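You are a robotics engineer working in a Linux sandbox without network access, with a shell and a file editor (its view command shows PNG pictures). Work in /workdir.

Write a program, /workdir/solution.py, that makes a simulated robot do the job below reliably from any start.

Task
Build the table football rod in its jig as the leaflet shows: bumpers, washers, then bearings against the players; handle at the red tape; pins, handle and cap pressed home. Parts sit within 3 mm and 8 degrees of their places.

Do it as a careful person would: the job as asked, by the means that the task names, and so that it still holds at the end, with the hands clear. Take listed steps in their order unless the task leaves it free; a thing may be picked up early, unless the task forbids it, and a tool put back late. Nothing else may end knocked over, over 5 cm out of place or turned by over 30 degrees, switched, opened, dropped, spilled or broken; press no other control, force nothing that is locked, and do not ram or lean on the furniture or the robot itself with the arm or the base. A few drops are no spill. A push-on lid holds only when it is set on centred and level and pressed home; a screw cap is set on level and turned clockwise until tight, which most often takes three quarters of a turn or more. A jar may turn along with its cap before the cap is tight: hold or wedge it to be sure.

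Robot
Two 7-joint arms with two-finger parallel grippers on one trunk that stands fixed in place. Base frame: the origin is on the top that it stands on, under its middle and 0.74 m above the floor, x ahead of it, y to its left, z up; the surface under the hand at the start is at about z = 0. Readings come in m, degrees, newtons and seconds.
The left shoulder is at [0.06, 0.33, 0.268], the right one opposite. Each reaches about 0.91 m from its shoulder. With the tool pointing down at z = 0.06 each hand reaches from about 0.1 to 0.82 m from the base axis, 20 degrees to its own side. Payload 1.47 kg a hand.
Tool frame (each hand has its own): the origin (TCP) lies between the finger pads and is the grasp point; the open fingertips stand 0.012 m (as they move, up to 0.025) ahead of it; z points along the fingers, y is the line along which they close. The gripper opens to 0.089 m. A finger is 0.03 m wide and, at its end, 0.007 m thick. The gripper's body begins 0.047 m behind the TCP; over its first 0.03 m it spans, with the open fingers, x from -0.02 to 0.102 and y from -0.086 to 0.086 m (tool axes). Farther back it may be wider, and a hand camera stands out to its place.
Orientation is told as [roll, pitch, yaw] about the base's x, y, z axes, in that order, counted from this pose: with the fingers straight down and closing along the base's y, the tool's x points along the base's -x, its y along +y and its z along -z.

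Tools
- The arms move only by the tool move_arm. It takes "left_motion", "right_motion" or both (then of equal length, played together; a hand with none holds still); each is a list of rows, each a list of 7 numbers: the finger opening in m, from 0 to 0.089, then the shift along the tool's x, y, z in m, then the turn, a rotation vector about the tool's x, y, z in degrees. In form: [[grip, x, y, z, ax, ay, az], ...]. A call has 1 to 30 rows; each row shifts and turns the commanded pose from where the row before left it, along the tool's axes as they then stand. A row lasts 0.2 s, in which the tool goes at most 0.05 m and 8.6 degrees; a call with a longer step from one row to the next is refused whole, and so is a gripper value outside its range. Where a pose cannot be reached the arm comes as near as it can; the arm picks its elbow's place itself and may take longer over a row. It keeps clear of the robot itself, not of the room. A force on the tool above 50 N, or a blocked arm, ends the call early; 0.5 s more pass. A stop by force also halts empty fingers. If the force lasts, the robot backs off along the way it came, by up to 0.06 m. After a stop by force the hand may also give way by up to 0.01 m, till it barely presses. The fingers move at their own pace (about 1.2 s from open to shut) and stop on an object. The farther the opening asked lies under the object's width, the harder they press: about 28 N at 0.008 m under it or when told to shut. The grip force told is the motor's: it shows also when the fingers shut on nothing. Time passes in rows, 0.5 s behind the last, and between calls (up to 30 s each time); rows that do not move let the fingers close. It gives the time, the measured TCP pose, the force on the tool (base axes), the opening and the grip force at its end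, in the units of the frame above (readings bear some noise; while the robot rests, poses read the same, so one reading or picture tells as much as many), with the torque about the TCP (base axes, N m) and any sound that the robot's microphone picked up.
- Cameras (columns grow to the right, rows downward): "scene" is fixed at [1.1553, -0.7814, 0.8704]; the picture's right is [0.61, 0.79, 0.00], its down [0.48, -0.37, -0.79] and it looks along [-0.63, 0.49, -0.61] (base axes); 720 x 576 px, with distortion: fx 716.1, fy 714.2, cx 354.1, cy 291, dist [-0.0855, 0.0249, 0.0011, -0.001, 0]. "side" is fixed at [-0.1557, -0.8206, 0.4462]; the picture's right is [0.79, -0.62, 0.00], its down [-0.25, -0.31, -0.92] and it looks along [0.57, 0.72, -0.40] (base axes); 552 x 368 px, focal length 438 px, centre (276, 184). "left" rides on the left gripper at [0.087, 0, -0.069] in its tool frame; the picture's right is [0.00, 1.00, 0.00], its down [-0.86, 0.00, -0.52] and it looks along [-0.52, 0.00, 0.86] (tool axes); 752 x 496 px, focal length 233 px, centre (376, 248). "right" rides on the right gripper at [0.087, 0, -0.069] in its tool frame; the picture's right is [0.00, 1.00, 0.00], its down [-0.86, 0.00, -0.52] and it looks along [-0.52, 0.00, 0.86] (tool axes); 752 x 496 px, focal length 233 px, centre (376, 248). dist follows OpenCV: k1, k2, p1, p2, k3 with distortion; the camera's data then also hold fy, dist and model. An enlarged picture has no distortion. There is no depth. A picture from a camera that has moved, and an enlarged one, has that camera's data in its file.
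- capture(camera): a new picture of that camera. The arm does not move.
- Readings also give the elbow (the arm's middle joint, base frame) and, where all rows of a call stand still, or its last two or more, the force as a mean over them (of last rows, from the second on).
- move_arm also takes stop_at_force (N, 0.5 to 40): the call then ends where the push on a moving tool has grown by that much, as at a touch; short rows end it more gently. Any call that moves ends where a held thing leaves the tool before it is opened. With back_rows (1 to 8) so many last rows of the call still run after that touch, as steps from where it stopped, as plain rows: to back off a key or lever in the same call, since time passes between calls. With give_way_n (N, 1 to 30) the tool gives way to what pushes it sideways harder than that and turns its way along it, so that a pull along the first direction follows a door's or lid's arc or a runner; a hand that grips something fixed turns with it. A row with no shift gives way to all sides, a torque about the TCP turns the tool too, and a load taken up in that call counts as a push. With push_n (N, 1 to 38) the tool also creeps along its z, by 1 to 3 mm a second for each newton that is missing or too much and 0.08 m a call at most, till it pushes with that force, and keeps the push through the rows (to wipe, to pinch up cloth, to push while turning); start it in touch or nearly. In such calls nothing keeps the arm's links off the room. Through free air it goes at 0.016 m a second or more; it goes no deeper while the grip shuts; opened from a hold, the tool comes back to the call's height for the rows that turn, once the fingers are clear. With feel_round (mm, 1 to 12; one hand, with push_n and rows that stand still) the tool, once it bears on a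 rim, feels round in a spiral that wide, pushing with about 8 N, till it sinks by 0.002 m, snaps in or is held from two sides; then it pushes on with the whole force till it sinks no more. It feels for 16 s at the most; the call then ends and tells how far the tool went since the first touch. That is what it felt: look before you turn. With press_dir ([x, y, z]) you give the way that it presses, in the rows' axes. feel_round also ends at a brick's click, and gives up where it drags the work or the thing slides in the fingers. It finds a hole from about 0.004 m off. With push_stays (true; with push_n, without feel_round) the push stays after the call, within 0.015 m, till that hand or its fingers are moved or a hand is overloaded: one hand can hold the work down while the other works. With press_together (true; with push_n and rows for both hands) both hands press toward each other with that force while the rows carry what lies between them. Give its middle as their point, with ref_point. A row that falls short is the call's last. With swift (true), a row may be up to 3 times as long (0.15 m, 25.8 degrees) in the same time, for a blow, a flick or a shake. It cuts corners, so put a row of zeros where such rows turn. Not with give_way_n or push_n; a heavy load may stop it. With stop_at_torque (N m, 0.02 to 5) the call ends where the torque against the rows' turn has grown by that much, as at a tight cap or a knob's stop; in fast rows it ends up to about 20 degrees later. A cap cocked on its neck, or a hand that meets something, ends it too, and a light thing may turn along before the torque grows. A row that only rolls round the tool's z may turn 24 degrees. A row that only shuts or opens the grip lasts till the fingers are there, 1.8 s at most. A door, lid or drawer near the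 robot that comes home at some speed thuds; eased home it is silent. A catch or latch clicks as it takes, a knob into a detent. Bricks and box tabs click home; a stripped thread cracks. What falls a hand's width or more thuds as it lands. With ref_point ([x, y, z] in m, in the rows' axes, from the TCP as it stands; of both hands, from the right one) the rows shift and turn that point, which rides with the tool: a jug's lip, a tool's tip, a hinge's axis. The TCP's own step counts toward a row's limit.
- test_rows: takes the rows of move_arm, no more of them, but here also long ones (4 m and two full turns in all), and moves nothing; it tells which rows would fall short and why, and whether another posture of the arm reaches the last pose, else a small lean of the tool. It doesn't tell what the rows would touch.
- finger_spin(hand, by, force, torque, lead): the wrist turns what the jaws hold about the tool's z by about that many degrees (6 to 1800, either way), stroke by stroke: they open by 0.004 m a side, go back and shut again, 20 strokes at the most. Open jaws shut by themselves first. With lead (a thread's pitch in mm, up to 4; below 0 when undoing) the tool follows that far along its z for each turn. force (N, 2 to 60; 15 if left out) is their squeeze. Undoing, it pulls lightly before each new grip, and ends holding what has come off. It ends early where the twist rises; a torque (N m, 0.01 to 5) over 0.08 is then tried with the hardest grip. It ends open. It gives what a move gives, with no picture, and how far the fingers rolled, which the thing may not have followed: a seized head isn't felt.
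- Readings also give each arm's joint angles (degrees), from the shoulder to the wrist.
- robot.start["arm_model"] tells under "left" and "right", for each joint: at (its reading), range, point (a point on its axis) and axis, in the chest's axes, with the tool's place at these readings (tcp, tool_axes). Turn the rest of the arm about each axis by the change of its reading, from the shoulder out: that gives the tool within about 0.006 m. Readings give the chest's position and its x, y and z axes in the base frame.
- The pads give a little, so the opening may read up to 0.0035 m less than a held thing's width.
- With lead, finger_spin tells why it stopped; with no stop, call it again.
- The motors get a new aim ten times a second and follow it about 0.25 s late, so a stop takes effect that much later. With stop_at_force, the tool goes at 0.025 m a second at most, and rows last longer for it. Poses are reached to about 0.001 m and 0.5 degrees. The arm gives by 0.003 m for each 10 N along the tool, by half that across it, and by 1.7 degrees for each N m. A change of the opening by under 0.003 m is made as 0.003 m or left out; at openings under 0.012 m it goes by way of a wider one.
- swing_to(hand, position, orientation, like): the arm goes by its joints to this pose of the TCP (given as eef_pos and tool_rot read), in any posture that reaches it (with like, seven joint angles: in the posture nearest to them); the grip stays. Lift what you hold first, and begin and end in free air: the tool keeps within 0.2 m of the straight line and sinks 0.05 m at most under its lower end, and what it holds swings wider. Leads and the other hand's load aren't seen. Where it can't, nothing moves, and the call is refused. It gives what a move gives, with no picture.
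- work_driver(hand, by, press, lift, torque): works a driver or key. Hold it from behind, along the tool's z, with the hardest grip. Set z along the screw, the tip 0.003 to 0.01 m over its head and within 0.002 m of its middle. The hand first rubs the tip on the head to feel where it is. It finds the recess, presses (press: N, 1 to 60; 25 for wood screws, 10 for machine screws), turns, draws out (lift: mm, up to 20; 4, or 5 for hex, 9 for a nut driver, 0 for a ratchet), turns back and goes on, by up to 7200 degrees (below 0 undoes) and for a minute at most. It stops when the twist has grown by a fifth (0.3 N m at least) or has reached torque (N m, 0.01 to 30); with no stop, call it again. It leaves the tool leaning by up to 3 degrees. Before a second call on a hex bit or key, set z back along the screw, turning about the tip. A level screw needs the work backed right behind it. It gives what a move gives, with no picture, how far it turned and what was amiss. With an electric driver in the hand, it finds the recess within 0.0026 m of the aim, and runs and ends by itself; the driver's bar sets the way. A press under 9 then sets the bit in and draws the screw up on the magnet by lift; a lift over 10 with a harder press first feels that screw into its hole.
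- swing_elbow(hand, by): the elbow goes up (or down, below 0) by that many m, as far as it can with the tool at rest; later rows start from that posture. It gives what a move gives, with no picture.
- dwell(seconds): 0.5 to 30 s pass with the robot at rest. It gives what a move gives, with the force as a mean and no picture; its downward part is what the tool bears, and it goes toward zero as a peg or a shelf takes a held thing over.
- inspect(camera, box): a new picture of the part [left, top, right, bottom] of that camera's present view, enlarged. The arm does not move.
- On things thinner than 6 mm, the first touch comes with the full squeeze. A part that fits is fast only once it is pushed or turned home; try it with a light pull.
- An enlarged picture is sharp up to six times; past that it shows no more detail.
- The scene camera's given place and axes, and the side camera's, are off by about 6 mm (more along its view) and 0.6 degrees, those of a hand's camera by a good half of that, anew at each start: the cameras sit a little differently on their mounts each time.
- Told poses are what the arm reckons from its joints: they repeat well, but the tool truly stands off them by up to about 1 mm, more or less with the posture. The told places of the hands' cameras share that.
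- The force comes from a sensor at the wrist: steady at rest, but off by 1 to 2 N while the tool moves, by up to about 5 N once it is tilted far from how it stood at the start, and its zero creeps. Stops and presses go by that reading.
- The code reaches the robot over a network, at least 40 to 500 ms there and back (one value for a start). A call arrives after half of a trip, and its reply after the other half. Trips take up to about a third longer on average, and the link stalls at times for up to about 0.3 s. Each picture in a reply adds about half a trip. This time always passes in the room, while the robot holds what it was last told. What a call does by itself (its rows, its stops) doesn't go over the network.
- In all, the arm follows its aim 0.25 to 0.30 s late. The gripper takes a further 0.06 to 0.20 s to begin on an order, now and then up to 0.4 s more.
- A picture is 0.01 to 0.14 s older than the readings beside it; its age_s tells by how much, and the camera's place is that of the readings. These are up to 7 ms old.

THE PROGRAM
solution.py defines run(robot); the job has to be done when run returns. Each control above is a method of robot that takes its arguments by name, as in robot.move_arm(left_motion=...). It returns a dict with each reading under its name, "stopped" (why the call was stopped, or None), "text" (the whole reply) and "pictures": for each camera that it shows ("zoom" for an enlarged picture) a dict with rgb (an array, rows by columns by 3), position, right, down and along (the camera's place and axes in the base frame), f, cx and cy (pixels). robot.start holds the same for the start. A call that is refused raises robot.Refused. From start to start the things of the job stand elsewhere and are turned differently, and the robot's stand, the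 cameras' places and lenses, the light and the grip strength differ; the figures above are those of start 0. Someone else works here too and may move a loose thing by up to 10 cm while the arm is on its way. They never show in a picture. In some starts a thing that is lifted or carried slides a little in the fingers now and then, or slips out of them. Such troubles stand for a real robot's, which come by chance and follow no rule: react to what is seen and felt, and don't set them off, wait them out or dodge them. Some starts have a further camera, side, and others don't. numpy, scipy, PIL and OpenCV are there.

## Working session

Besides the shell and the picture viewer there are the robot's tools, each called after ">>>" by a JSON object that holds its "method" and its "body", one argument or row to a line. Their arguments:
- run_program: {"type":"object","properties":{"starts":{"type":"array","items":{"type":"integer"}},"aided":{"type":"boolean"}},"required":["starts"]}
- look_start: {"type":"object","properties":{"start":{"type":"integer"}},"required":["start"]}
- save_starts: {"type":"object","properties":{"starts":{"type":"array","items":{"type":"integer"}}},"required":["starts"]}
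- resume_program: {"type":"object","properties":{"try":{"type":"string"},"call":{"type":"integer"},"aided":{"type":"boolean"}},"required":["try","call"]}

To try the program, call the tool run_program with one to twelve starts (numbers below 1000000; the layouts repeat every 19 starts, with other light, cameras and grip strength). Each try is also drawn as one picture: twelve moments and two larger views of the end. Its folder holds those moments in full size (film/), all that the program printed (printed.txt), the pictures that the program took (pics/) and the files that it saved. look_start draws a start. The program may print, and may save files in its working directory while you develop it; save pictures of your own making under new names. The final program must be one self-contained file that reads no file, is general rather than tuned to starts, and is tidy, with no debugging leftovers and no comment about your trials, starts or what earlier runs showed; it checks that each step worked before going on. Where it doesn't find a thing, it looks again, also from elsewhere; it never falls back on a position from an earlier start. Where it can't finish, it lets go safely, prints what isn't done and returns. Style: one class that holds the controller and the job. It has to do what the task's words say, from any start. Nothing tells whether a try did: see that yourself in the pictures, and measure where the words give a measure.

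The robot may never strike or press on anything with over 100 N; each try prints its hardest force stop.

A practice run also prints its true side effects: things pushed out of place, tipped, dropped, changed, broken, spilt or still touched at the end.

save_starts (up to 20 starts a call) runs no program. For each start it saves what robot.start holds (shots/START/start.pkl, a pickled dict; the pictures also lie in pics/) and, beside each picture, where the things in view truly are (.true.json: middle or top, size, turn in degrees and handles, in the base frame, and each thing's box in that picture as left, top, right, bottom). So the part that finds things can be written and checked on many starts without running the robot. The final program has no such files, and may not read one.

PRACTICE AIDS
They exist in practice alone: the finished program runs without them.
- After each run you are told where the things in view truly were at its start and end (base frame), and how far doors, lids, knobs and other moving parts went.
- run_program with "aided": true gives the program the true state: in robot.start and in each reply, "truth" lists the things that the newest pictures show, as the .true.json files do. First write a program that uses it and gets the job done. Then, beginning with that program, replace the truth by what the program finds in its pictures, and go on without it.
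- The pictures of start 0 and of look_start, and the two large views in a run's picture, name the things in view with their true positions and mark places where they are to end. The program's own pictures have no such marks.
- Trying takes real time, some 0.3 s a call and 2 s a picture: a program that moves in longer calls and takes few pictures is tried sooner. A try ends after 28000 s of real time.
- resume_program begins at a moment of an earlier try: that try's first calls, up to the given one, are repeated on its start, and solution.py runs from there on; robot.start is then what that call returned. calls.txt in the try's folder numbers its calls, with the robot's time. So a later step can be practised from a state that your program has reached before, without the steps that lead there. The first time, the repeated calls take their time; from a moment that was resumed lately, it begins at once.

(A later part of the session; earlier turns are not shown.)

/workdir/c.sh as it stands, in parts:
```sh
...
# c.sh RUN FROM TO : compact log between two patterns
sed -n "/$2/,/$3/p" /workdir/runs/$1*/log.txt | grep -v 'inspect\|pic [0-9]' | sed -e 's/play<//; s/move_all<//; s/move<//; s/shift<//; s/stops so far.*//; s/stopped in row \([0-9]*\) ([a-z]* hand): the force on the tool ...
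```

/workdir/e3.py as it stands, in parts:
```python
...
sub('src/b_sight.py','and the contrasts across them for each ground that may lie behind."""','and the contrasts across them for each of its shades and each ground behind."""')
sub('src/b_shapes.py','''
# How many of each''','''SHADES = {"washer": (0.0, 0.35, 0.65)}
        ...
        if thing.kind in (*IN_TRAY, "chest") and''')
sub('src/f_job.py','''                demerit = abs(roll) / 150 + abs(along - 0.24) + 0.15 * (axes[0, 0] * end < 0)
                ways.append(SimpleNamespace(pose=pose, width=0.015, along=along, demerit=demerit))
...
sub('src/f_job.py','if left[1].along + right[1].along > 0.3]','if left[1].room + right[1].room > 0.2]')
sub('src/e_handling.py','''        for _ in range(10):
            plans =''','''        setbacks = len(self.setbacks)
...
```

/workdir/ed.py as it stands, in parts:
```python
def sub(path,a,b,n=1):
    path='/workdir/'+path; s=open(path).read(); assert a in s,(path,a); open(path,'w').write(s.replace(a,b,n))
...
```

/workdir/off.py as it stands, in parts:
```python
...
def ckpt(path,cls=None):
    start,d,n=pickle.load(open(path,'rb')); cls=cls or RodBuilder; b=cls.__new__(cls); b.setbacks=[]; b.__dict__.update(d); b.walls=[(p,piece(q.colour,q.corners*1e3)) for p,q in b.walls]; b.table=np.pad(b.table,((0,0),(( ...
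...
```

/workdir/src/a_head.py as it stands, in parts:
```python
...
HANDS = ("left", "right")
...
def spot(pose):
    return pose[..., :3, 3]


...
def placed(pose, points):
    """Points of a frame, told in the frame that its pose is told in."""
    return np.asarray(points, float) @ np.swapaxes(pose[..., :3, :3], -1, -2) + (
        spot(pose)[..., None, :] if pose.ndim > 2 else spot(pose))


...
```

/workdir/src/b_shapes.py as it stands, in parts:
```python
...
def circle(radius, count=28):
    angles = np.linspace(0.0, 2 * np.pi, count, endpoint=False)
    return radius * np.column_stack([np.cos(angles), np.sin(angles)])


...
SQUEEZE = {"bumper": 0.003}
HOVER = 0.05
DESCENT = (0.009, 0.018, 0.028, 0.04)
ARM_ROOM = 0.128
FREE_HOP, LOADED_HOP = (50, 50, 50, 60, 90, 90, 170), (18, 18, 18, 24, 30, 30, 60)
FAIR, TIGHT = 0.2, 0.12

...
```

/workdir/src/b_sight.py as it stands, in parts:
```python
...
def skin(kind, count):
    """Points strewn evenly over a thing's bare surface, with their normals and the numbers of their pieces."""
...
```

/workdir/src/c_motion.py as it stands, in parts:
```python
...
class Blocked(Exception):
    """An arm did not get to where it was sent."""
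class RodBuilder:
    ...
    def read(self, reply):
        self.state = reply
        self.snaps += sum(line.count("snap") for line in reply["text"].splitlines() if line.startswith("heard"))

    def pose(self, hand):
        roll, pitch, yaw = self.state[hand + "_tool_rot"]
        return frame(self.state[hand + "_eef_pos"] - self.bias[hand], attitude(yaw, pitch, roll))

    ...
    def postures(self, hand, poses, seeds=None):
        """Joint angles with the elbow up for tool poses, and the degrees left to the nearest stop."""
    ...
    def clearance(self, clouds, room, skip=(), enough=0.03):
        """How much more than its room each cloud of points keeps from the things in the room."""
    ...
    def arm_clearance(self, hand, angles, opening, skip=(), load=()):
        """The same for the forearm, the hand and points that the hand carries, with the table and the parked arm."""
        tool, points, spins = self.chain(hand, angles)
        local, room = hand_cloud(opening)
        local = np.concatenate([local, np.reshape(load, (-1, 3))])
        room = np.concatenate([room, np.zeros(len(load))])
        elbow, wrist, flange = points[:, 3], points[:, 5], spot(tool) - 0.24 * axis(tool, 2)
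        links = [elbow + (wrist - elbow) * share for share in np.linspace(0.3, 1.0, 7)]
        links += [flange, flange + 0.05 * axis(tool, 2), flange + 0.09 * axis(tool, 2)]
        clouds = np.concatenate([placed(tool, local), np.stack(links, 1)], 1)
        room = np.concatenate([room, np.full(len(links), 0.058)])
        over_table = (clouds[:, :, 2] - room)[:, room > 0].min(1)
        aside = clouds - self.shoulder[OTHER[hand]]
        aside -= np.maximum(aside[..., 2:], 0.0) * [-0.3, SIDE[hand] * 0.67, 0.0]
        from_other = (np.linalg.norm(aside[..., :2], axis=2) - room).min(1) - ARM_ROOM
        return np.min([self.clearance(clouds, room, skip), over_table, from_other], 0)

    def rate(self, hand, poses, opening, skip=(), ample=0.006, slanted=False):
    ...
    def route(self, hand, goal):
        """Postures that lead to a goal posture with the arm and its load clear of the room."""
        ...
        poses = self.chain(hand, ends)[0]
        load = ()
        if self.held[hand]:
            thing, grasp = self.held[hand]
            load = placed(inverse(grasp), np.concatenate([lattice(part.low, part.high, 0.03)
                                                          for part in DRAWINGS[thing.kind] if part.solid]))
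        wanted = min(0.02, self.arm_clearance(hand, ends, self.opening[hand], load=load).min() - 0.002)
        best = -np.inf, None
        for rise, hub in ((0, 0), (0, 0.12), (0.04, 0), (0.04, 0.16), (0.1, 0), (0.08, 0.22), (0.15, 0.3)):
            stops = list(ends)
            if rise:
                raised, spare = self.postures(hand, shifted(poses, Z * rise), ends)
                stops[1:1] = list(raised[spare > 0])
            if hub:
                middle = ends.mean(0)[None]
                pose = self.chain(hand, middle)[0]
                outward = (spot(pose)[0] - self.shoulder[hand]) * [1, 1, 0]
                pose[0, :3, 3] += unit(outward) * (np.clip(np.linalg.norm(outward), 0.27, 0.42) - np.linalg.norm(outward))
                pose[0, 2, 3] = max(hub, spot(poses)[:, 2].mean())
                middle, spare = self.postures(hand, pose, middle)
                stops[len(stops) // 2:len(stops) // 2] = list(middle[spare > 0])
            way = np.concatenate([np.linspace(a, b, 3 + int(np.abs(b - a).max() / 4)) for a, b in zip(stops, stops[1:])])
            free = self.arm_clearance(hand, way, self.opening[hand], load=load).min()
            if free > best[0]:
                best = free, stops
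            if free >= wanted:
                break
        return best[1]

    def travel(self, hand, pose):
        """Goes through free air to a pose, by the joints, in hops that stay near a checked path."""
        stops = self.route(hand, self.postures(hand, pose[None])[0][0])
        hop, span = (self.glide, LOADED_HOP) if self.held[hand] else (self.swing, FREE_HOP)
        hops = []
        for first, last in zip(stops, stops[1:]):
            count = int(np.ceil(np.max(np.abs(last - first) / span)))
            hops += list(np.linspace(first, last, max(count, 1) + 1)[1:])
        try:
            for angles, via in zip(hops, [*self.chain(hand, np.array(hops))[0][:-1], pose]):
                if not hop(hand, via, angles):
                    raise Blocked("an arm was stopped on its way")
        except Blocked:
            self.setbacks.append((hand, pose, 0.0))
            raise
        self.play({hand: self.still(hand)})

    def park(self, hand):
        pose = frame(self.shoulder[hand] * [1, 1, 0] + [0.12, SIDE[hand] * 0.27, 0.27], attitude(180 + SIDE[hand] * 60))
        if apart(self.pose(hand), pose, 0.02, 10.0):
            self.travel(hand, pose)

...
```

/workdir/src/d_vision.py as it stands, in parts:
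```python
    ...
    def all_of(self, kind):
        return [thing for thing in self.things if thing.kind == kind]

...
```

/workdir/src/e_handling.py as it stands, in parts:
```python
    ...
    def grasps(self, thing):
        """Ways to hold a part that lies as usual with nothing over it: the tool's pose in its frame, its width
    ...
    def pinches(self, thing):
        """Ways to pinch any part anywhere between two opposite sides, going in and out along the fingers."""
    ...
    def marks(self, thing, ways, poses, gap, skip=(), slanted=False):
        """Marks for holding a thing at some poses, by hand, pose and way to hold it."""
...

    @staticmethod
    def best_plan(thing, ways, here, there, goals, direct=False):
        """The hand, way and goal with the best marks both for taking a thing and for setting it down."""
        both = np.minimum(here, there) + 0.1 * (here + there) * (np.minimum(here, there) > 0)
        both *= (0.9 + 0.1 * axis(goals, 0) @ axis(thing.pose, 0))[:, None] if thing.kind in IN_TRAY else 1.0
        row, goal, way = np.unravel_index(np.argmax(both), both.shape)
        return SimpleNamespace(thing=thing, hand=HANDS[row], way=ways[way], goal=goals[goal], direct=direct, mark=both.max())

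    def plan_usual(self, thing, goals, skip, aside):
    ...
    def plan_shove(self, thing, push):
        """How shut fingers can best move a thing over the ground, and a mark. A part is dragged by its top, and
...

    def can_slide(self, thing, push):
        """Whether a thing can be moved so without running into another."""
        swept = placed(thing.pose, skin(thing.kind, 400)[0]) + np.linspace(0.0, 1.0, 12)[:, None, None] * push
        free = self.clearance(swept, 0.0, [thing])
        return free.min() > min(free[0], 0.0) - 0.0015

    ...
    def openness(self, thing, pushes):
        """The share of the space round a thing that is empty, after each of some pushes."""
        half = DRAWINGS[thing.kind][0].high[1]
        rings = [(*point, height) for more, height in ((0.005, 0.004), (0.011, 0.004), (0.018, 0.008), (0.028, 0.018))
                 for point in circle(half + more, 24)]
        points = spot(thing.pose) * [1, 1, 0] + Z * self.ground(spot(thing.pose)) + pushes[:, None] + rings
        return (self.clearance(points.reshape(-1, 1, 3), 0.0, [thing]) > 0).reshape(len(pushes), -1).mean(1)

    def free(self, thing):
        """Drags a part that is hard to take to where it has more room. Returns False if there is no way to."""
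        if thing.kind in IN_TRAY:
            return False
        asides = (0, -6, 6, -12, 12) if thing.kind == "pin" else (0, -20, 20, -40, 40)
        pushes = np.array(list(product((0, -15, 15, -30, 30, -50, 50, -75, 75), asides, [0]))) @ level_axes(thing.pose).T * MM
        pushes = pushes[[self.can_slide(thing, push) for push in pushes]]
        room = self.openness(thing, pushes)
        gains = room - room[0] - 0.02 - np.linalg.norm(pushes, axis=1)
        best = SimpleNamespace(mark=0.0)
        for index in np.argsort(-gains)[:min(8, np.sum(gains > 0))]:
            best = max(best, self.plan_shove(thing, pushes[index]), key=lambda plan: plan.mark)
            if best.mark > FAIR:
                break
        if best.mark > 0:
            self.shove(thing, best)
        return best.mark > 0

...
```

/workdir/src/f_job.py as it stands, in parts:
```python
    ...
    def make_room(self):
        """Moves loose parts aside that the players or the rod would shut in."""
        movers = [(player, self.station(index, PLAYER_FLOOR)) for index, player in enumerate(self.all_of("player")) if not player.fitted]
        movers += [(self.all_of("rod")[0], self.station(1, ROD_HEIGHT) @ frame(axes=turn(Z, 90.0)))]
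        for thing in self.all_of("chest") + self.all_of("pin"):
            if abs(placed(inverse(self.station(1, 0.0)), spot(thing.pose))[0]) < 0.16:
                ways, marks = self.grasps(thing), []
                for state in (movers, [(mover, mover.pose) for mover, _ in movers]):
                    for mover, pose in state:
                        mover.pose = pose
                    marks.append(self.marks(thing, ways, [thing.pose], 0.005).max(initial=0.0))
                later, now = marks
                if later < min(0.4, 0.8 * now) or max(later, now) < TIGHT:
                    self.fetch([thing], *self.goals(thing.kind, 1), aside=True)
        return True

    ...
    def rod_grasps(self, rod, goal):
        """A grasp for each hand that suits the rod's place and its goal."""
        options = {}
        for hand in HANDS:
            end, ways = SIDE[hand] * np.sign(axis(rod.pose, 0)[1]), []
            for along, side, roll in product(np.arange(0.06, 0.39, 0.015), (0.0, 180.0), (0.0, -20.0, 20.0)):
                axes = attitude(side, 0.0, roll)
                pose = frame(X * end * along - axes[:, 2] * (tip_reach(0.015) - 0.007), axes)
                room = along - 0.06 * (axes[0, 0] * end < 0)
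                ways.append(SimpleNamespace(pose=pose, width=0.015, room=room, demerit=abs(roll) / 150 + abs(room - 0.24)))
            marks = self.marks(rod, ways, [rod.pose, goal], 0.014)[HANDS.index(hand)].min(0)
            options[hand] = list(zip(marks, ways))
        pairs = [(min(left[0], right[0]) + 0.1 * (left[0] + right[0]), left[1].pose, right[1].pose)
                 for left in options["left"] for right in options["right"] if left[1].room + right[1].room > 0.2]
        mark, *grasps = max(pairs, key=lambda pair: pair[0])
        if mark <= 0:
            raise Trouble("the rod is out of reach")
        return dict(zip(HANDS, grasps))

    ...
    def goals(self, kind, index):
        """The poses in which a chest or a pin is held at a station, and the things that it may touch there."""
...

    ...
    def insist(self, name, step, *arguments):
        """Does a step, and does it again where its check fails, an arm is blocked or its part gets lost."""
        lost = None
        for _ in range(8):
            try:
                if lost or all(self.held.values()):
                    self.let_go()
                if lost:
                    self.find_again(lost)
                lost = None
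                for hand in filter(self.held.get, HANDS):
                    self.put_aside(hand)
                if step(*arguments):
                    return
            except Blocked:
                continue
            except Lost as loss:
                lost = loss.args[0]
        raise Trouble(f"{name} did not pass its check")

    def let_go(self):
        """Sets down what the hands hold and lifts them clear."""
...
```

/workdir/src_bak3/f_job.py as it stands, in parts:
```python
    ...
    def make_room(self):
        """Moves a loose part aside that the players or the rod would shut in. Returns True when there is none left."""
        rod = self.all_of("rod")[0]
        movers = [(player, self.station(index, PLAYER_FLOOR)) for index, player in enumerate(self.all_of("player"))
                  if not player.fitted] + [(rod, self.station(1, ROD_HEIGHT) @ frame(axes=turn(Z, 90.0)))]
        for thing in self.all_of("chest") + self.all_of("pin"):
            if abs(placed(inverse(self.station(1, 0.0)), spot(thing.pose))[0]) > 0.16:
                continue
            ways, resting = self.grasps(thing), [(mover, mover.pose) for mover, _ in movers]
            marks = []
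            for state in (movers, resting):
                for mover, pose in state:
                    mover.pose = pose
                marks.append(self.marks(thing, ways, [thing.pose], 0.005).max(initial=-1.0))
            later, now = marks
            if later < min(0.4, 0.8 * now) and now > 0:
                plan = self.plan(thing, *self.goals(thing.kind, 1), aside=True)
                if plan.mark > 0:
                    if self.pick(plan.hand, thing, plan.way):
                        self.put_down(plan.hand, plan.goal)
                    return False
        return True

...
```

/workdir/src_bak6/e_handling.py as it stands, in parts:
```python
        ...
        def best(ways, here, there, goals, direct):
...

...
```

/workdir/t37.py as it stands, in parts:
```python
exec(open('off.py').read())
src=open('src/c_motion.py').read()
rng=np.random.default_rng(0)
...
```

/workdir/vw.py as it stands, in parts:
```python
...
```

```bash
cd /workdir && cat > t38.py <<'E'
exec(open('off.py').read())
b=ckpt('runs/080_start308/ck_round69.pkl'); th=[t for t in b.all_of('pin') if not t.fitted][0]
print((spot(th.pose)*1e3).round(), [( t.name,(spot(t.pose)*1e3).round().tolist()) for t in b.things if np.linalg.norm(spot(t.pose)-spot(th.pose))<.2])
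print('grasps',len(b.grasps(th)))
t0=time.time(); ways=b.pinches(th); print('pinches',len(ways),time.time()-t0)
if ways:
    m=b.marks(th,ways,[th.pose],0.005,slanted=True); print(np.sort(m.max((0,1)))[::-1][:8])
cs=b.can_slide; b.can_slide=lambda t,p:True
ways=b.grasps(th); m=b.marks(th,ways,[th.pose],0.005).max((0,1)); i=np.argsort(-m)[:5]; print('uncovered',m[i],[(ways[k].width,round(ways[k].demerit,2)) for k in i])
b.can_slide=cs
for push in ((.015,0,0),(0,-.015,0),(.007,-.013,0),(.013,-.027,0)):
    push=np.array(push); print(push,b.can_slide(th,push),round(b.plan_shove(th,push).mark,2),b.openness(th,np.array([0*push,push])))
E
python3 t38.py
```

```text
[ 329. -284.    7.] [('tray 1', [438.0, -288.0, 0.0]), ('player 3', [310.0, -141.0, 30.0]), ('chest 1', [309.0, -142.0, 46.0]), ('rest 2', [188.0, -260.0, 0.0]), ('bearing 1', [472.0, -267.0, 26.0]), ('bearing 2', [404.0, -266.0, 26.0]), ('handle 1', [404.0, -365.0, 21.0]), ('bumper 1', [405.0, -171.0, 19.0]), ('bumper 2', [473.0, -171.0, 19.0]), ('washer 1', [405.0, -218.0, 20.0]), ('washer 2', [473.0, -218.0, 20.0]), ('cap 1', [472.0, -340.0, 17.0]), ('pin 2', [310.0, -142.0, 65.0]), ('pin 3', [329.0, -284.0, 7.0])]
grasps 0
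pinches 17 0.26613664627075195
[-0.5786 -0.8141 -0.8508 -0.8818 -0.8892 -0.9093 -1.0176 -1.0776]
uncovered [0.4516 0.4516 0.446  0.4338 0.41  ] [(0.008400000000000001, 0.53), (0.008400000000000001, 0.53), (0.008400000000000001, 0.55), (0.008400000000000001, 0.49), (0.008400000000000001, 0.59)]
[0.015 0.    0.   ] True 0.16 [1. 1.]
[ 0.    -0.015  0.   ] True 0.56 [1. 1.]
[ 0.007 -0.013  0.   ] True 0.89 [1. 1.]
[ 0.013 -0.027  0.   ] True 0.92 [1. 1.]
```

```bash
cd /workdir && cat ed.py; cp -r src src_bak7; python3 - <<'E'
exec(open('ed.py').read())
sub('src/c_motion.py','''        for rise, hub in ((0, 0), (0, 0.12), (0.04, 0), (0.04, 0.16), (0.1, 0), (0.08, 0.22), (0.15, 0.3)):
''','''        for rise, hub, share in DETOURS:
''')
sub('src/c_motion.py','''                middle = ends.mean(0)[None]
''','''                middle = (ends[0] + share * (ends[1] - ends[0]))[None]
''')
sub('src/c_motion.py','''                stops[len(stops) // 2:len(stops) // 2] = list(middle[spare > 0])
''','''                stops[len(stops) // 2:len(stops) // 2] = list(middle[spare > 0])
''')
sub('src/c_motion.py','''            if free >= wanted:
                break
        return best[1]
''','''            if free >= wanted:
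                break
        if best[0] < min(wanted, 0.0) - 0.003:
            raise Blocked("no way is free")
        return best[1]
''')
sub('src/c_motion.py','''        stops = self.route(hand, self.postures(hand, pose[None])[0][0])
        hop, span = (self.glide, LOADED_HOP) if self.held[hand] else (self.swing, FREE_HOP)
        hops = []
        for first, last in zip(stops, stops[1:]):
            count = int(np.ceil(np.max(np.abs(last - first) / span)))
            hops += list(np.linspace(first, last, max(count, 1) + 1)[1:])
        try:
''','''        hop, span = (self.glide, LOADED_HOP) if self.held[hand] else (self.swing, FREE_HOP)
        try:
            stops, hops = self.route(hand, self.postures(hand, pose[None])[0][0]), []
            for first, last in zip(stops, stops[1:]):
                count = int(np.ceil(np.max(np.abs(last - first) / span)))
                hops += list(np.linspace(first, last, max(count, 1) + 1)[1:])
''')
sub('src/c_motion.py','''        return np.min([self.clearance(clouds, room, skip), over_table, from_other], 0)
''','''        return np.min([self.clearance(clouds, room, skip), over_table, np.maximum(from_other, from_other / 30)], 0)
''')
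sub('src/b_shapes.py','''FAIR, TIGHT =''','''
# Routes to try: how far the tool rises at both ends, and how high and how far along it draws in toward the shoulder.
DETOURS = [(0, 0, 0), (0, 0.12, 0.5), (0.04, 0, 0), (0.04, 0.16, 0.5), (0.1, 0, 0), (0.08, 0.22, 0.5), (0.15, 0.3, 0.5)]
DETOURS += [(rise, hub, share) for rise, hub in ((0, 0.14), (0.05, 0.2), (0.12, 0.36)) for share in (0.25, 0.75, 0.1, 0.9)]
FAIR, TIGHT =''')
E
python3 t37.py -v | tail
```

```text
def sub(path,a,b,n=1):
    path='/workdir/'+path; s=open(path).read(); assert a in s,(path,a); open(path,'w').write(s.replace(a,b,n))
def between(path,a,b,new):
    path='/workdir/'+path; s=open(path).read(); i=s.index(a); j=s.index(b,i+1) if b else len(s); open(path,'w').write(s[:i]+new+s[j:])
308 right [282. 340. 150.] [294. 349.  80.] c-1 e5 2
360 neg 1 refused 0 <5mm 2 <10mm 5 t91
```

```bash
cd /workdir && python3 - <<'E'
exec(open('ed.py').read())
sub('src/e_handling.py','''    @staticmethod
    def best_plan(thing, ways, here, there, goals, direct=False):
        """The hand, way and goal with the best marks both for taking a thing and for setting it down."""
''','''    def best_plan(self, thing, ways, here, there, goals, direct=False):
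        """The hand, way and goal with the best marks both for taking a thing and for setting it down. The nearer
        hand is preferred."""
''')
sub('src/e_handling.py','''        row, goal, way = np.unravel_index(np.argmax(both), both.shape)
        return SimpleNamespace(thing=thing, hand=HANDS[row], way=ways[way], goal=goals[goal], direct=direct, mark=both.max())
''','''        reach = np.linalg.norm([spot(thing.pose) - self.shoulder[hand] for hand in HANDS], axis=1)
        row, goal, way = best = np.unravel_index(np.argmax(both * (1.0 - 0.3 * reach)[:, None, None]), both.shape)
        return SimpleNamespace(thing=thing, hand=HANDS[row], way=ways[way], goal=goals[goal], direct=direct, mark=both[best])
''')
sub('src/e_handling.py','''    def can_slide(self, thing, push):
        """Whether a thing can be moved so without running into another."""
        swept = placed(thing.pose, skin(thing.kind, 400)[0]) + np.linspace(0.0, 1.0, 12)[:, None, None] * push
''','''    def can_slide(self, thing, push, earlier=0.0):
        """Whether a thing can be moved so, after an earlier push, without running into another."""
        swept = placed(thing.pose, skin(thing.kind, 400)[0]) + earlier + np.linspace(0.0, 1.0, 12)[:, None, None] * push
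''')
sub('src/e_handling.py','''        room = self.openness(thing, pushes)
''','''        room = self.openness(thing, pushes) + [0.3 * self.can_slide(thing, Z * HOVER, push) for push in pushes]
''')
sub('src/e_handling.py','''((0.005, 0.004), (0.011, 0.004), (0.018, 0.008), (0.028, 0.018))
                 for point in circle(half + more, 24)]''','''OPEN_RINGS for point in circle(half + more, 24)]''')
sub('src/b_shapes.py','''HOVER = 0.05
''','''OPEN_RINGS = ((0.005, 0.004), (0.011, 0.004), (0.018, 0.008), (0.028, 0.018), (0.02, 0.042))
HOVER = 0.05
''')
sub('src/f_job.py','''                ways, marks = self.grasps(thing), []
''','''                marks = []
''')
sub('src/f_job.py','''self.marks(thing, ways, [thing.pose], 0.005).max(initial=0.0)''','''self.marks(thing, self.grasps(thing), [thing.pose], 0.005).max(initial=0.0)''')
sub('src/f_job.py','''        for hand in HANDS:
            self.park(hand)


def''' if False else '''            self.let_go()
        for hand in HANDS:
            self.park(hand)
''','''            self.let_go()
        for hand in HANDS:
            with suppress(Blocked, Lost):
                self.park(hand)
''')
E
cat >> t38.py <<'E'
b.shove=lambda t,p: print('shove',p.push*1e3,p.mark,p.hand)
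print(b.free(th))
E
python3 t38.py | tail -3; grep -n 'STEP\|PLAN\|SHOVE\|ROUND\|FOUND\|limit\|blocked\|REFUSED\|SLID' runs/080_start312/log.txt | sed -e 's/play<//; s/move_all<//; s/move<//; s/shift<//; s/stops so far.*//' | cut -c1-120 | awk '!/direct/' | head -90
```

```text
[ 0.013 -0.027  0.   ] True 0.92 [0.925  0.9917]
shove [17.3656 -8.2119  0.    ] 0.23730111291311257 right
True
100:  PLAN pin 2 right via [140. -14.   6.] 0.58 w12 dem0.46  tilt8
116:  PLAN pin 2 left via [466. 180.   6.] 0.57 w12 dem0.46  tilt8
138:  PLAN pin 2 right via [487. 192.   6.] 0.51 w8 dem0.43  tilt8
202:STEP room for the players True snaps 0
269:STEP player 1 True snaps 0
325:STEP player 2 True snaps 0
375:STEP player 3 True snaps 0
377:STEP room at the ends True snaps 0
379:STEP room for the rod True snaps 0
483:STEP rod False snaps 0
558:STEP rod True snaps 0
562:  PLAN chest 3 right via [140.   0.   0.] 1.08 w40 dem0.10  tilt0
619:STEP chest 1 True snaps 0
622:  PLAN chest 3 right via [140.   0.   0.] 1.08 w40 dem0.10  tilt0
729:STEP chest 2 True snaps 0
777:  ROUND chest 1 [396. -40.   0.] 0.08 v52-55 True m0.61 [396.7 -40.9   0. ] h63 x0 z90
779:  FOUND chest 1 [396. -40.   0.] -> [397. -41.   0.] 
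780:  SHOVE chest 1 left [25.  4.  0.] 1.00
820:  ROUND chest 1 [397. -41.   0.] 0.08 v56-59 True m0.71 [422.3 -37.3   0. ] h63 x-0 z90
822:  FOUND chest 1 [397. -41.   0.] -> [422. -37.   0.] 
823:  PLAN chest 1 left via [140.   0.   0.] 1.08 w40 dem0.10  tilt0
908:STEP chest 3 True snaps 0
910:  PLAN pin 1 right via [133. -12.   6.] 0.39 w12 dem0.34  tilt8
912:  PLAN pin 3 left via [133. -12.   6.] 1.16 w12 dem0.03  tilt8
998:STEP pin 1 True snaps 1
1000:  PLAN pin 1 right via [133. -12.   6.] 0.39 w12 dem0.34  tilt8
1001:  PLAN pin 3 left via [133. -12.   6.] 1.16 w12 dem0.03  tilt8
1046:  PLAN pin 1 right via [153. -92.   6.] 0.39 w12 dem0.34  tilt8
1141:STEP pin 2 True snaps 2
1143:  PLAN pin 1 right via [133. -12.   6.] 0.39 w12 dem0.34  tilt8
1168:  PLAN pin 1 right via [140. -14.   6.] 0.29 w12 dem0.34  tilt8
1187:  ROUND pin 1 [ 101. -222.    0.] 0.08 v76-79 False m0.06
1217:  ROUND pin 1 [ 100. -223.    6.] 0.03 v82-85 True m0.53 [ 100.1 -222.6    6.4] h54 x-8 z82
1219:  FOUND pin 1 [ 101. -222.    6.] -> [ 100. -223.    6.] 
1220:  PLAN pin 1 right via [140. -14.   6.] 0.26 w12 dem0.34  tilt8
1236:  PLAN pin 1 right via [133. -12.   6.] 0.25 w12 dem0.59  tilt8
1254:  ROUND pin 1 [ 100. -222.    0.] 0.08 v87-90 False m0.07
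1284:  ROUND pin 1 [ 100. -223.    6.] 0.03 v93-96 True m0.54 [ 100.4 -222.9    6.4] h54 x-8 z82
1286:  FOUND pin 1 [ 100. -222.    6.] -> [ 100. -223.    6.] 
1287:  PLAN pin 1 right via [133. -12.   6.] 0.24 w12 dem0.59  tilt8
1300:  PLAN pin 1 right via [133. -12.   6.] 0.22 w12 dem0.59  tilt8
1318:  ROUND pin 1 [ 100. -222.    0.] 0.08 v98-101 False m0.07
1364:  ROUND pin 1 [ 100. -223.    6.] 0.03 v105-108 True m0.55 [ 100.2 -222.8    6.4] h54 x-8 z82
1366:  FOUND pin 1 [ 100. -222.    6.] -> [ 100. -223.    6.] 
1367:  PLAN pin 1 right via [133. -12.   6.] 0.21 w12 dem0.59  tilt8
1384:  PLAN pin 1 right via [133.  12.   6.] 0.20 w12 dem0.53  tilt8
1403:  ROUND pin 1 [ 101. -223.    0.] 0.08 v110-113 False m0.07
1433:  ROUND pin 1 [ 100. -223.    6.] 0.03 v116-119 True m0.51 [ 100.1 -222.8    6.4] h54 x-8 z82
1435:  FOUND pin 1 [ 101. -223.    6.] -> [ 100. -223.    6.] 
1436:  PLAN pin 1 right via [133.  12.   6.] 0.21 w12 dem0.53  tilt8
1459:  PLAN pin 1 right via [133. -12.   6.] 0.16 w12 dem0.34  tilt8
1477:  ROUND pin 1 [ 100. -223.    0.] 0.08 v121-124 False m0.07
1507:  ROUND pin 1 [ 100. -223.    6.] 0.03 v127-130 True m0.52 [ 100.1 -223.     6.4] h54 x-8 z82
1509:  FOUND pin 1 [ 100. -223.    6.] -> [ 100. -223.    6.] 
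1510:  PLAN pin 1 right via [426.   0.   6.] 0.17 w8 dem0.64  tilt8
1521:  PLAN pin 1 right via [426.   0.   6.] 0.22 w8 dem0.52  tilt8
1542:  ROUND pin 1 [  97. -220.    0.] 0.08 v132-135 False m0.08
1572:  ROUND pin 1 [ 100. -223.    6.] 0.03 v138-141 True m0.53 [ 100.  -223.     6.4] h54 x-8 z82
1574:  FOUND pin 1 [  97. -220.    6.] -> [ 100. -223.    6.] 
1575:  PLAN pin 1 right via [426.   0.   6.] 0.17 w8 dem0.64  tilt8
1586:  PLAN pin 1 right via [426.   0.   6.] 0.22 w8 dem0.52  tilt8
1607:  ROUND pin 1 [  97. -220.    0.] 0.08 v143-146 False m0.06
1653:  ROUND pin 1 [ 100. -223.    6.] 0.03 v150-153 True m0.54 [ 100.2 -222.6    6.4] h54 x-8 z82
1655:  FOUND pin 1 [  97. -220.    6.] -> [ 100. -223.    6.] 
1656:  PLAN pin 1 right via [426.   0.   6.] 0.17 w8 dem0.64  tilt8
1667:  PLAN pin 1 right via [426.   0.   6.] 0.23 w8 dem0.52  tilt8
1688:  ROUND pin 1 [  97. -220.    0.] 0.08 v155-158 False m0.07
1734:  ROUND pin 1 [ 100. -223.    6.] 0.03 v162-165 True m0.52 [ 100.  -222.9    6.4] h54 x-8 z82
1736:  FOUND pin 1 [  97. -220.    6.] -> [ 100. -223.    6.] 
1737:  PLAN pin 1 right via [426.   0.   6.] 0.17 w8 dem0.64  tilt8
1775:  INHAND pin SLID [ 1.9 -0.  -2.4] 25.9
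1868:STEP pin 3 True snaps 3
2059:STEP bumpers True snaps 3
2112:  PLAN washer 1 right via [140.   0.  14.] 0.66 w29 dem0.00  tilt0
2284:STEP washers True snaps 3
2451:STEP bearings True snaps 3
2508:  PLAN cap 1 right via [440.   0.  11.] 0.39 w22 dem0.00  tilt0
2661:STEP handle and cap True snaps 4
2680:STEP last look True snaps 4
```

```bash
cd /workdir && sed -n '1143,1187p;1220,1240p;1737,1800p' runs/080_start312/log.txt | sed -e 's/play<//; s/move_all<//; s/move<//; s/shift<//; s/stops so far.*//; s/, /,/g' | grep -v 'inspect\|pic \|settle ' | cut -c1-200 | head -90; python3 vw.py 080_start312 74r 75r 76r 77r 82r 83r c3 w420 >/dev/null 2>&1
```

```text
  PLAN pin 1 right via [133. -12.   6.] 0.39 w12 dem0.34  tilt8
853 1712s set_grip<pick<fetch<set_pin  R p[308.9,-71.2,144.9] r[0.2,0.0,-45.0] F[-1.1,0.2,-0.6] w32.0/0   
854 1716s swing<travel<pick<fetch<set_pin  R p[98.1,-218.0,78.9] r[10.2,-29.9,-126.1] F[-3.1,-0.4,-0.3] w32.0/0 q[70,-28,2,170,0,69,15]  
855 1717s travel<pick<fetch<set_pin  R p[98.3,-217.8,78.9] r[10.1,-29.9,-126.0] F[-3.2,-0.3,-0.1] w32.0/0   
   fit pin v[75] m0.61 [100.6,-221.6,6.5] h54.8 d [2.2,-0.2,-0.0] [0.0,0.0,0.7]
   fit pin v[75] m0.61 [100.6,-221.6,6.5] h54.8 d [0.7,-0.2,-0.0] [-0.0,-0.0,0.7]
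857 1720s settle<pick  R p[99.5,-217.0,59.7] r[10.1,-30.1,-125.4] F[-3.1,-0.3,-0.3] w32.0/0   
864 1730s pick {'stop_at_force': 4.0} R p[98.8,-216.6,46.5] r[10.1,-30.1,-125.3] F[-3.1,-0.2,-0.1] w32.0/0   
865 1731s settle<pick  R p[99.9,-216.6,46.3] r[10.1,-30.0,-125.3] F[-3.0,-0.3,-0.2] w32.0/0   
872 1741s pick {'stop_at_force': 4.0} R p[99.3,-216.2,31.3] r[10.0,-30.1,-125.3] F[-2.9,-0.1,0.7] w32.0/0  STOP stopped in row 8 (right hand): the force on the tool changed by as much as was asked; th
873 1743s pick  R p[98.8,-216.9,81.2] r[10.0,-29.8,-125.3] F[-3.0,-0.3,-0.3] w32.0/0   
  PLAN pin 1 right via [140. -14.   6.] 0.29 w12 dem0.34  tilt8
874 1753s swing<travel<visit<overlook<look_round  R p[128.3,-196.0,104.6] r[-20.6,-5.2,-45.6] F[-2.7,-0.1,-0.3] w32.0/0 q[60,-38,2,170,2,70,-74]  
875 1756s swing<travel<visit<overlook<look_round  R p[161.8,-186.8,134.3] r[-0.2,12.0,30.1] F[-2.1,0.2,-0.2] w32.0/0 q[51,-48,-1,170,3,70,-161]  
876 1757s travel<visit<overlook<look_round  R p[161.8,-186.8,134.2] r[-0.3,12.1,30.0] F[-2.2,0.1,-0.2] w32.0/0   
878 1763s swing<travel<visit<overlook<look_round  R p[104.7,-214.9,153.3] r[0.2,-23.1,-120.0] F[-3.0,-0.2,-0.3] w32.0/0 q[64,-50,2,167,3,86,4]  
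879 1764s travel<visit<overlook<look_round  R p[104.7,-214.9,153.2] r[0.2,-23.1,-120.0] F[-3.0,0.1,-0.2] w32.0/0   
881 1767s swing<travel<visit<overlook<look_round  R p[97.0,-215.5,153.5] r[0.1,-23.0,-59.7] F[-1.2,0.0,-0.9] w32.0/0 q[92,-58,2,170,-9,88,-26]  
882 1769s travel<visit<overlook<look_round  R p[96.9,-215.4,153.7] r[0.1,-22.9,-60.0] F[-1.2,0.0,-0.7] w32.0/0   
884 1772s swing<travel<visit<overlook<look_round  R p[110.8,-222.2,179.8] r[1.6,-17.6,-121.6] F[-2.6,0.0,-0.4] w32.0/0 q[62,-60,2,166,1,92,4]  
885 1774s swing<travel<visit<overlook<look_round  R p[132.1,-221.0,214.9] r[-0.2,-18.1,179.7] F[-2.7,0.6,0.2] w32.0/0 q[37,-64,-1,163,10,96,37]  
886 1775s travel<visit<overlook<look_round  R p[132.0,-220.9,214.7] r[-0.1,-18.0,180.0] F[-2.6,0.2,0.2] w32.0/0   
  ROUND pin 1 [ 101. -222.    0.] 0.08 v76-79 False m0.06
  PLAN pin 1 right via [140. -14.   6.] 0.26 w12 dem0.34  tilt8
908 1828s set_grip<pick<fetch<set_pin  R p[131.7,-222.9,214.6] r[0.0,-17.9,180.0] F[-2.3,0.2,-0.1] w32.0/0   
909 1831s swing<travel<pick<fetch<set_pin  R p[105.7,-221.6,79.0] r[-9.9,-30.0,-125.7] F[-4.0,-0.2,0.2] w32.0/0 q[52,-30,-1,172,8,69,-5]  
910 1832s travel<pick<fetch<set_pin  R p[105.9,-221.5,79.1] r[-9.9,-29.9,-125.8] F[-3.7,0.0,0.3] w32.0/0   
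   fit pin v[86] m0.68 [100.4,-222.1,6.4] h54.8 d [0.7,0.0,-0.0] [-0.0,-0.0,0.3]
   fit pin v[86] m0.68 [100.4,-222.1,6.4] h54.8 d [0.7,0.0,-0.0] [-0.0,-0.0,0.3]
912 1835s settle<pick  R p[105.7,-221.5,59.6] r[-9.9,-29.9,-125.3] F[-3.6,-0.1,0.2] w32.0/0   
916 1840s pick {'stop_at_force': 4.0} R p[105.5,-220.4,47.2] r[-9.9,-29.9,-125.3] F[-3.8,-0.2,0.3] w32.0/0   
917 1842s settle<pick  R p[105.4,-221.6,47.3] r[-9.9,-29.9,-125.3] F[-3.7,0.0,0.5] w32.0/0   
918 1844s pick {'stop_at_force': 4.0} R p[105.8,-221.3,31.3] r[-9.9,-29.9,-125.3] F[-3.5,-0.1,1.2] w32.0/0  STOP stopped in row 7 (right hand): the force on the tool changed by as much as was asked; t
919 1846s pick  R p[105.7,-221.3,81.3] r[-9.8,-29.7,-125.4] F[-3.7,-0.1,0.0] w32.0/0   
  PLAN pin 1 right via [133. -12.   6.] 0.25 w12 dem0.59  tilt8
920 1857s swing<travel<visit<overlook<look_round  R p[162.5,-187.3,134.3] r[0.0,11.9,30.0] F[-2.1,0.3,-0.2] w32.0/0 q[51,-48,-1,170,3,70,-161]  
921 1858s travel<visit<overlook<look_round  R p[162.4,-187.4,134.1] r[0.0,11.9,30.0] F[-2.0,-0.1,-0.1] w32.0/0   
  PLAN pin 1 right via [426.   0.   6.] 0.17 w8 dem0.64  tilt8
1265 2641s set_grip<pick<fetch<set_pin  R p[131.3,-222.7,214.4] r[0.2,-18.1,179.8] F[-1.9,-0.3,0.0] w28.0/0   
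1266 2643s swing<travel<pick<fetch<set_pin  R p[131.5,-223.3,314.1] r[0.2,-18.0,179.8] F[-1.7,-0.6,-0.2] w28.0/0 q[35,-60,0,145,10,109,38]  
1267 2645s swing<travel<pick<fetch<set_pin  R p[108.3,-221.1,240.5] r[6.1,-24.5,-117.9] F[-1.7,-0.2,-0.4] w28.0/0 q[69,-52,2,154,-2,103,6]  
1268 2647s swing<travel<pick<fetch<set_pin  R p[94.1,-217.7,182.8] r[0.0,-38.1,-48.0] F[0.0,-1.0,-0.9] w28.0/0 q[105,-44,2,162,-14,96,-23]  
1269 2649s swing<travel<pick<fetch<set_pin  R p[94.6,-217.5,83.2] r[0.2,-38.1,-48.1] F[0.0,-1.0,-1.1] w28.0/0 q[102,-28,3,172,-16,72,-18]  
1270 2650s travel<pick<fetch<set_pin  R p[94.6,-217.5,83.2] r[0.2,-38.0,-48.1] F[0.1,-0.9,-1.2] w28.0/0   
   fit pin v[166] m0.48 [99.0,-221.1,6.4] h53.5 d [0.8,1.9,-0.0] [-0.0,-0.0,-0.5]
   fit pin v[166] m0.47 [97.2,-219.9,6.4] h45.5 d [0.6,0.6,0.0] [-0.0,-0.0,-0.5]
1272 2652s settle<pick  R p[93.3,-216.2,63.0] r[0.2,-37.9,-48.6] F[0.3,-0.8,-1.2] w28.0/0   
1274 2655s pick {'stop_at_force': 4.0} R p[93.2,-215.3,50.8] r[0.2,-37.9,-48.6] F[0.1,-1.0,-1.0] w28.0/0   
1275 2657s settle<pick  R p[93.1,-215.3,50.9] r[0.2,-37.9,-48.6] F[0.0,-0.9,-1.1] w28.0/0   
1276 2660s pick {'stop_at_force': 4.0} R p[92.6,-215.4,33.7] r[0.2,-37.9,-48.6] F[0.0,-0.7,-1.1] w28.0/0  STOP stopped in row 7 (right hand): the force on the tool changed by as much as was asked; the
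1277 2661s settle<pick  R p[92.4,-215.1,33.4] r[0.3,-37.9,-48.6] F[-0.2,-0.7,0.7] w28.0/0   
1283 2670s set_grip<pick<fetch<set_pin  R p[93.4,-215.3,32.7] r[0.4,-37.8,-48.6] F[0.4,0.4,1.2] w8.8/28   
1284 2671s pick  R p[93.4,-216.0,43.2] r[0.3,-37.9,-48.6] F[0.4,-0.7,-1.4] w8.8/27   
1285 2673s pick  R p[93.7,-216.6,81.7] r[0.4,-37.8,-48.7] F[0.2,-0.6,-1.4] w8.8/28   
1286 2676s glide<travel  R p[93.3,-217.3,182.0] r[0.4,-37.9,-48.8] F[0.1,-0.7,-1.5] w8.8/28   
1287 2678s glide<travel  R p[107.9,-147.6,227.1] r[0.2,-37.8,-59.2] F[-0.5,-0.9,-1.3] w8.8/27   
1288 2680s glide<travel  R p[152.7,-75.7,250.7] r[0.5,-38.0,-70.2] F[-1.0,-0.9,-1.3] w8.5/28   
1289 2682s glide<travel  R p[225.9,-17.3,249.9] r[0.3,-37.8,-80.9] F[-1.9,-0.8,-1.2] w8.5/28   
1290 2684s glide<travel  R p[321.8,12.9,227.4] r[0.0,-37.6,-91.2] F[-2.2,-1.1,-0.6] w8.5/28   
1291 2686s swing<glide<travel<put_down<fetch  R p[321.6,13.9,226.2] r[0.0,-38.1,-91.2] F[-2.1,-0.8,-0.7] w8.5/28 q[63,21,0,92,-16,102,-25]  
1292 2688s glide<travel  R p[426.9,7.4,183.1] r[-0.5,-37.7,-101.8] F[-2.7,-1.1,-0.9] w8.5/28   
1293 2691s glide<travel  R p[427.1,7.7,83.9] r[-0.3,-38.1,-101.9] F[-2.8,-1.0,-0.6] w8.5/28   
1294 2692s travel<put_down<fetch<set_pin  R p[427.2,7.6,82.8] r[-0.3,-38.2,-101.8] F[-2.7,-1.0,-0.8] w8.5/28   
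   fit pin v[167] m0.23 [425.6,-0.4,56.1] h-0.0 d [0.1,0.0,0.5] [0.0,-0.0,0.0]
   fit pin v[167] m0.37 [426.3,2.7,57.2] h2.0 d [-0.7,-0.0,1.1] [-0.0,1.9,0.2]
  INHAND pin SLID [ 1.9 -0.  -2.4] 25.9
1296 2694s put_down  R p[427.3,7.6,60.0] r[-0.3,-38.1,-101.9] F[-2.6,-0.9,-0.5] w8.5/28   
1297 2700s put_down {'stop_at_force': 2.0} R p[427.2,8.1,32.3] r[-0.3,-38.2,-101.8] F[-2.5,-0.8,-0.2] w8.5/28  STOP stopped in row 21 (right hand): the force on the tool changed by as much as was aske
1298 2701s ease_off<put_down  R p[427.2,8.1,32.3] r[-0.3,-38.2,-101.8] F[-2.8,-1.0,-0.5] w8.5/28   
1299 2703s set_grip<release<put_down<fetch  R p[427.4,9.0,32.4] r[-0.3,-38.2,-101.8] F[-2.7,-1.0,-0.6] w20.5/0   
1300 2704s release  R p[427.3,8.4,47.6] r[-0.3,-38.2,-101.8] F[-2.7,-0.9,-0.9] w20.5/0   
1301 2706s release  R p[427.3,8.7,83.1] r[-0.3,-38.1,-101.8] F[-2.8,-1.3,-0.6] w20.5/0   
  PLAN pin 1 right direct 1.17 w12 dem0.00  tilt90
1302 2709s set_grip<pick<fetch<set_pin  R p[427.2,8.4,82.8] r[-0.3,-38.2,-101.8] F[-2.7,-0.9,-0.7] w32.5/0   
1303 2712s swing<travel<pick<fetch<set_pin  R p[423.2,2.8,76.4] r[0.1,-7.9,0.0] F[-0.2,-0.8,-1.1] w32.5/0 q[40,14,4,128,-12,32,-126]  
1304 2713s travel<pick<fetch<set_pin  R p[423.1,2.8,76.3] r[-0.1,-8.0,0.0] F[-0.1,-0.2,-0.9] w32.5/0   
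   fit pin v[168] m0.13 [425.9,1.4,6.5] h-0.9 d [-0.4,-1.8,0.0] [0.0,0.0,-0.9]
   fit pin v[168] m0.72 [423.6,-2.2,6.5] h-14.4 d [0.2,1.5,0.0] [-0.0,-0.0,-6.4]
1306 2716s settle<pick  R p[420.4,-2.4,56.4] r[0.0,-8.0,-14.5] F[0.0,-0.3,-0.8] w32.5/0   
1308 2719s pick {'stop_at_force': 4.0} R p[420.6,-1.2,44.7] r[0.0,-8.0,-14.4] F[-0.1,-0.3,-1.0] w32.5/0   
1309 2721s settle<pick  R p[420.5,-2.4,44.4] r[0.0,-8.0,-14.4] F[0.0,-0.3,-1.2] w32.5/0   
1311 2724s pick {'stop_at_force': 4.0} R p[421.0,-1.7,26.4] r[0.0,-8.0,-14.4] F[0.1,-0.5,-0.8] w32.5/0   
1312 2726s settle<pick  R p[421.0,-1.7,26.6] r[0.0,-8.0,-14.4] F[0.1,-0.3,-0.9] w32.5/0   
1313 2728s set_grip<pick<fetch<set_pin  R p[421.0,-1.6,26.7] r[0.0,-8.0,-14.4] F[-0.1,-0.3,-0.7] w11.5/17   
1314 2729s pick  R p[420.9,-2.0,38.7] r[0.1,-8.0,-14.4] F[0.0,-0.5,-1.2] w11.5/17   
1315 2731s pick  R p[420.3,-2.2,76.4] r[0.0,-8.0,-14.4] F[0.1,-0.2,-1.2] w11.5/17   
1316 2732s glide<travel  R p[420.4,-2.1,76.2] r[0.0,-8.0,-14.4] F[0.0,-0.4,-1.1] w11.5/17   
```

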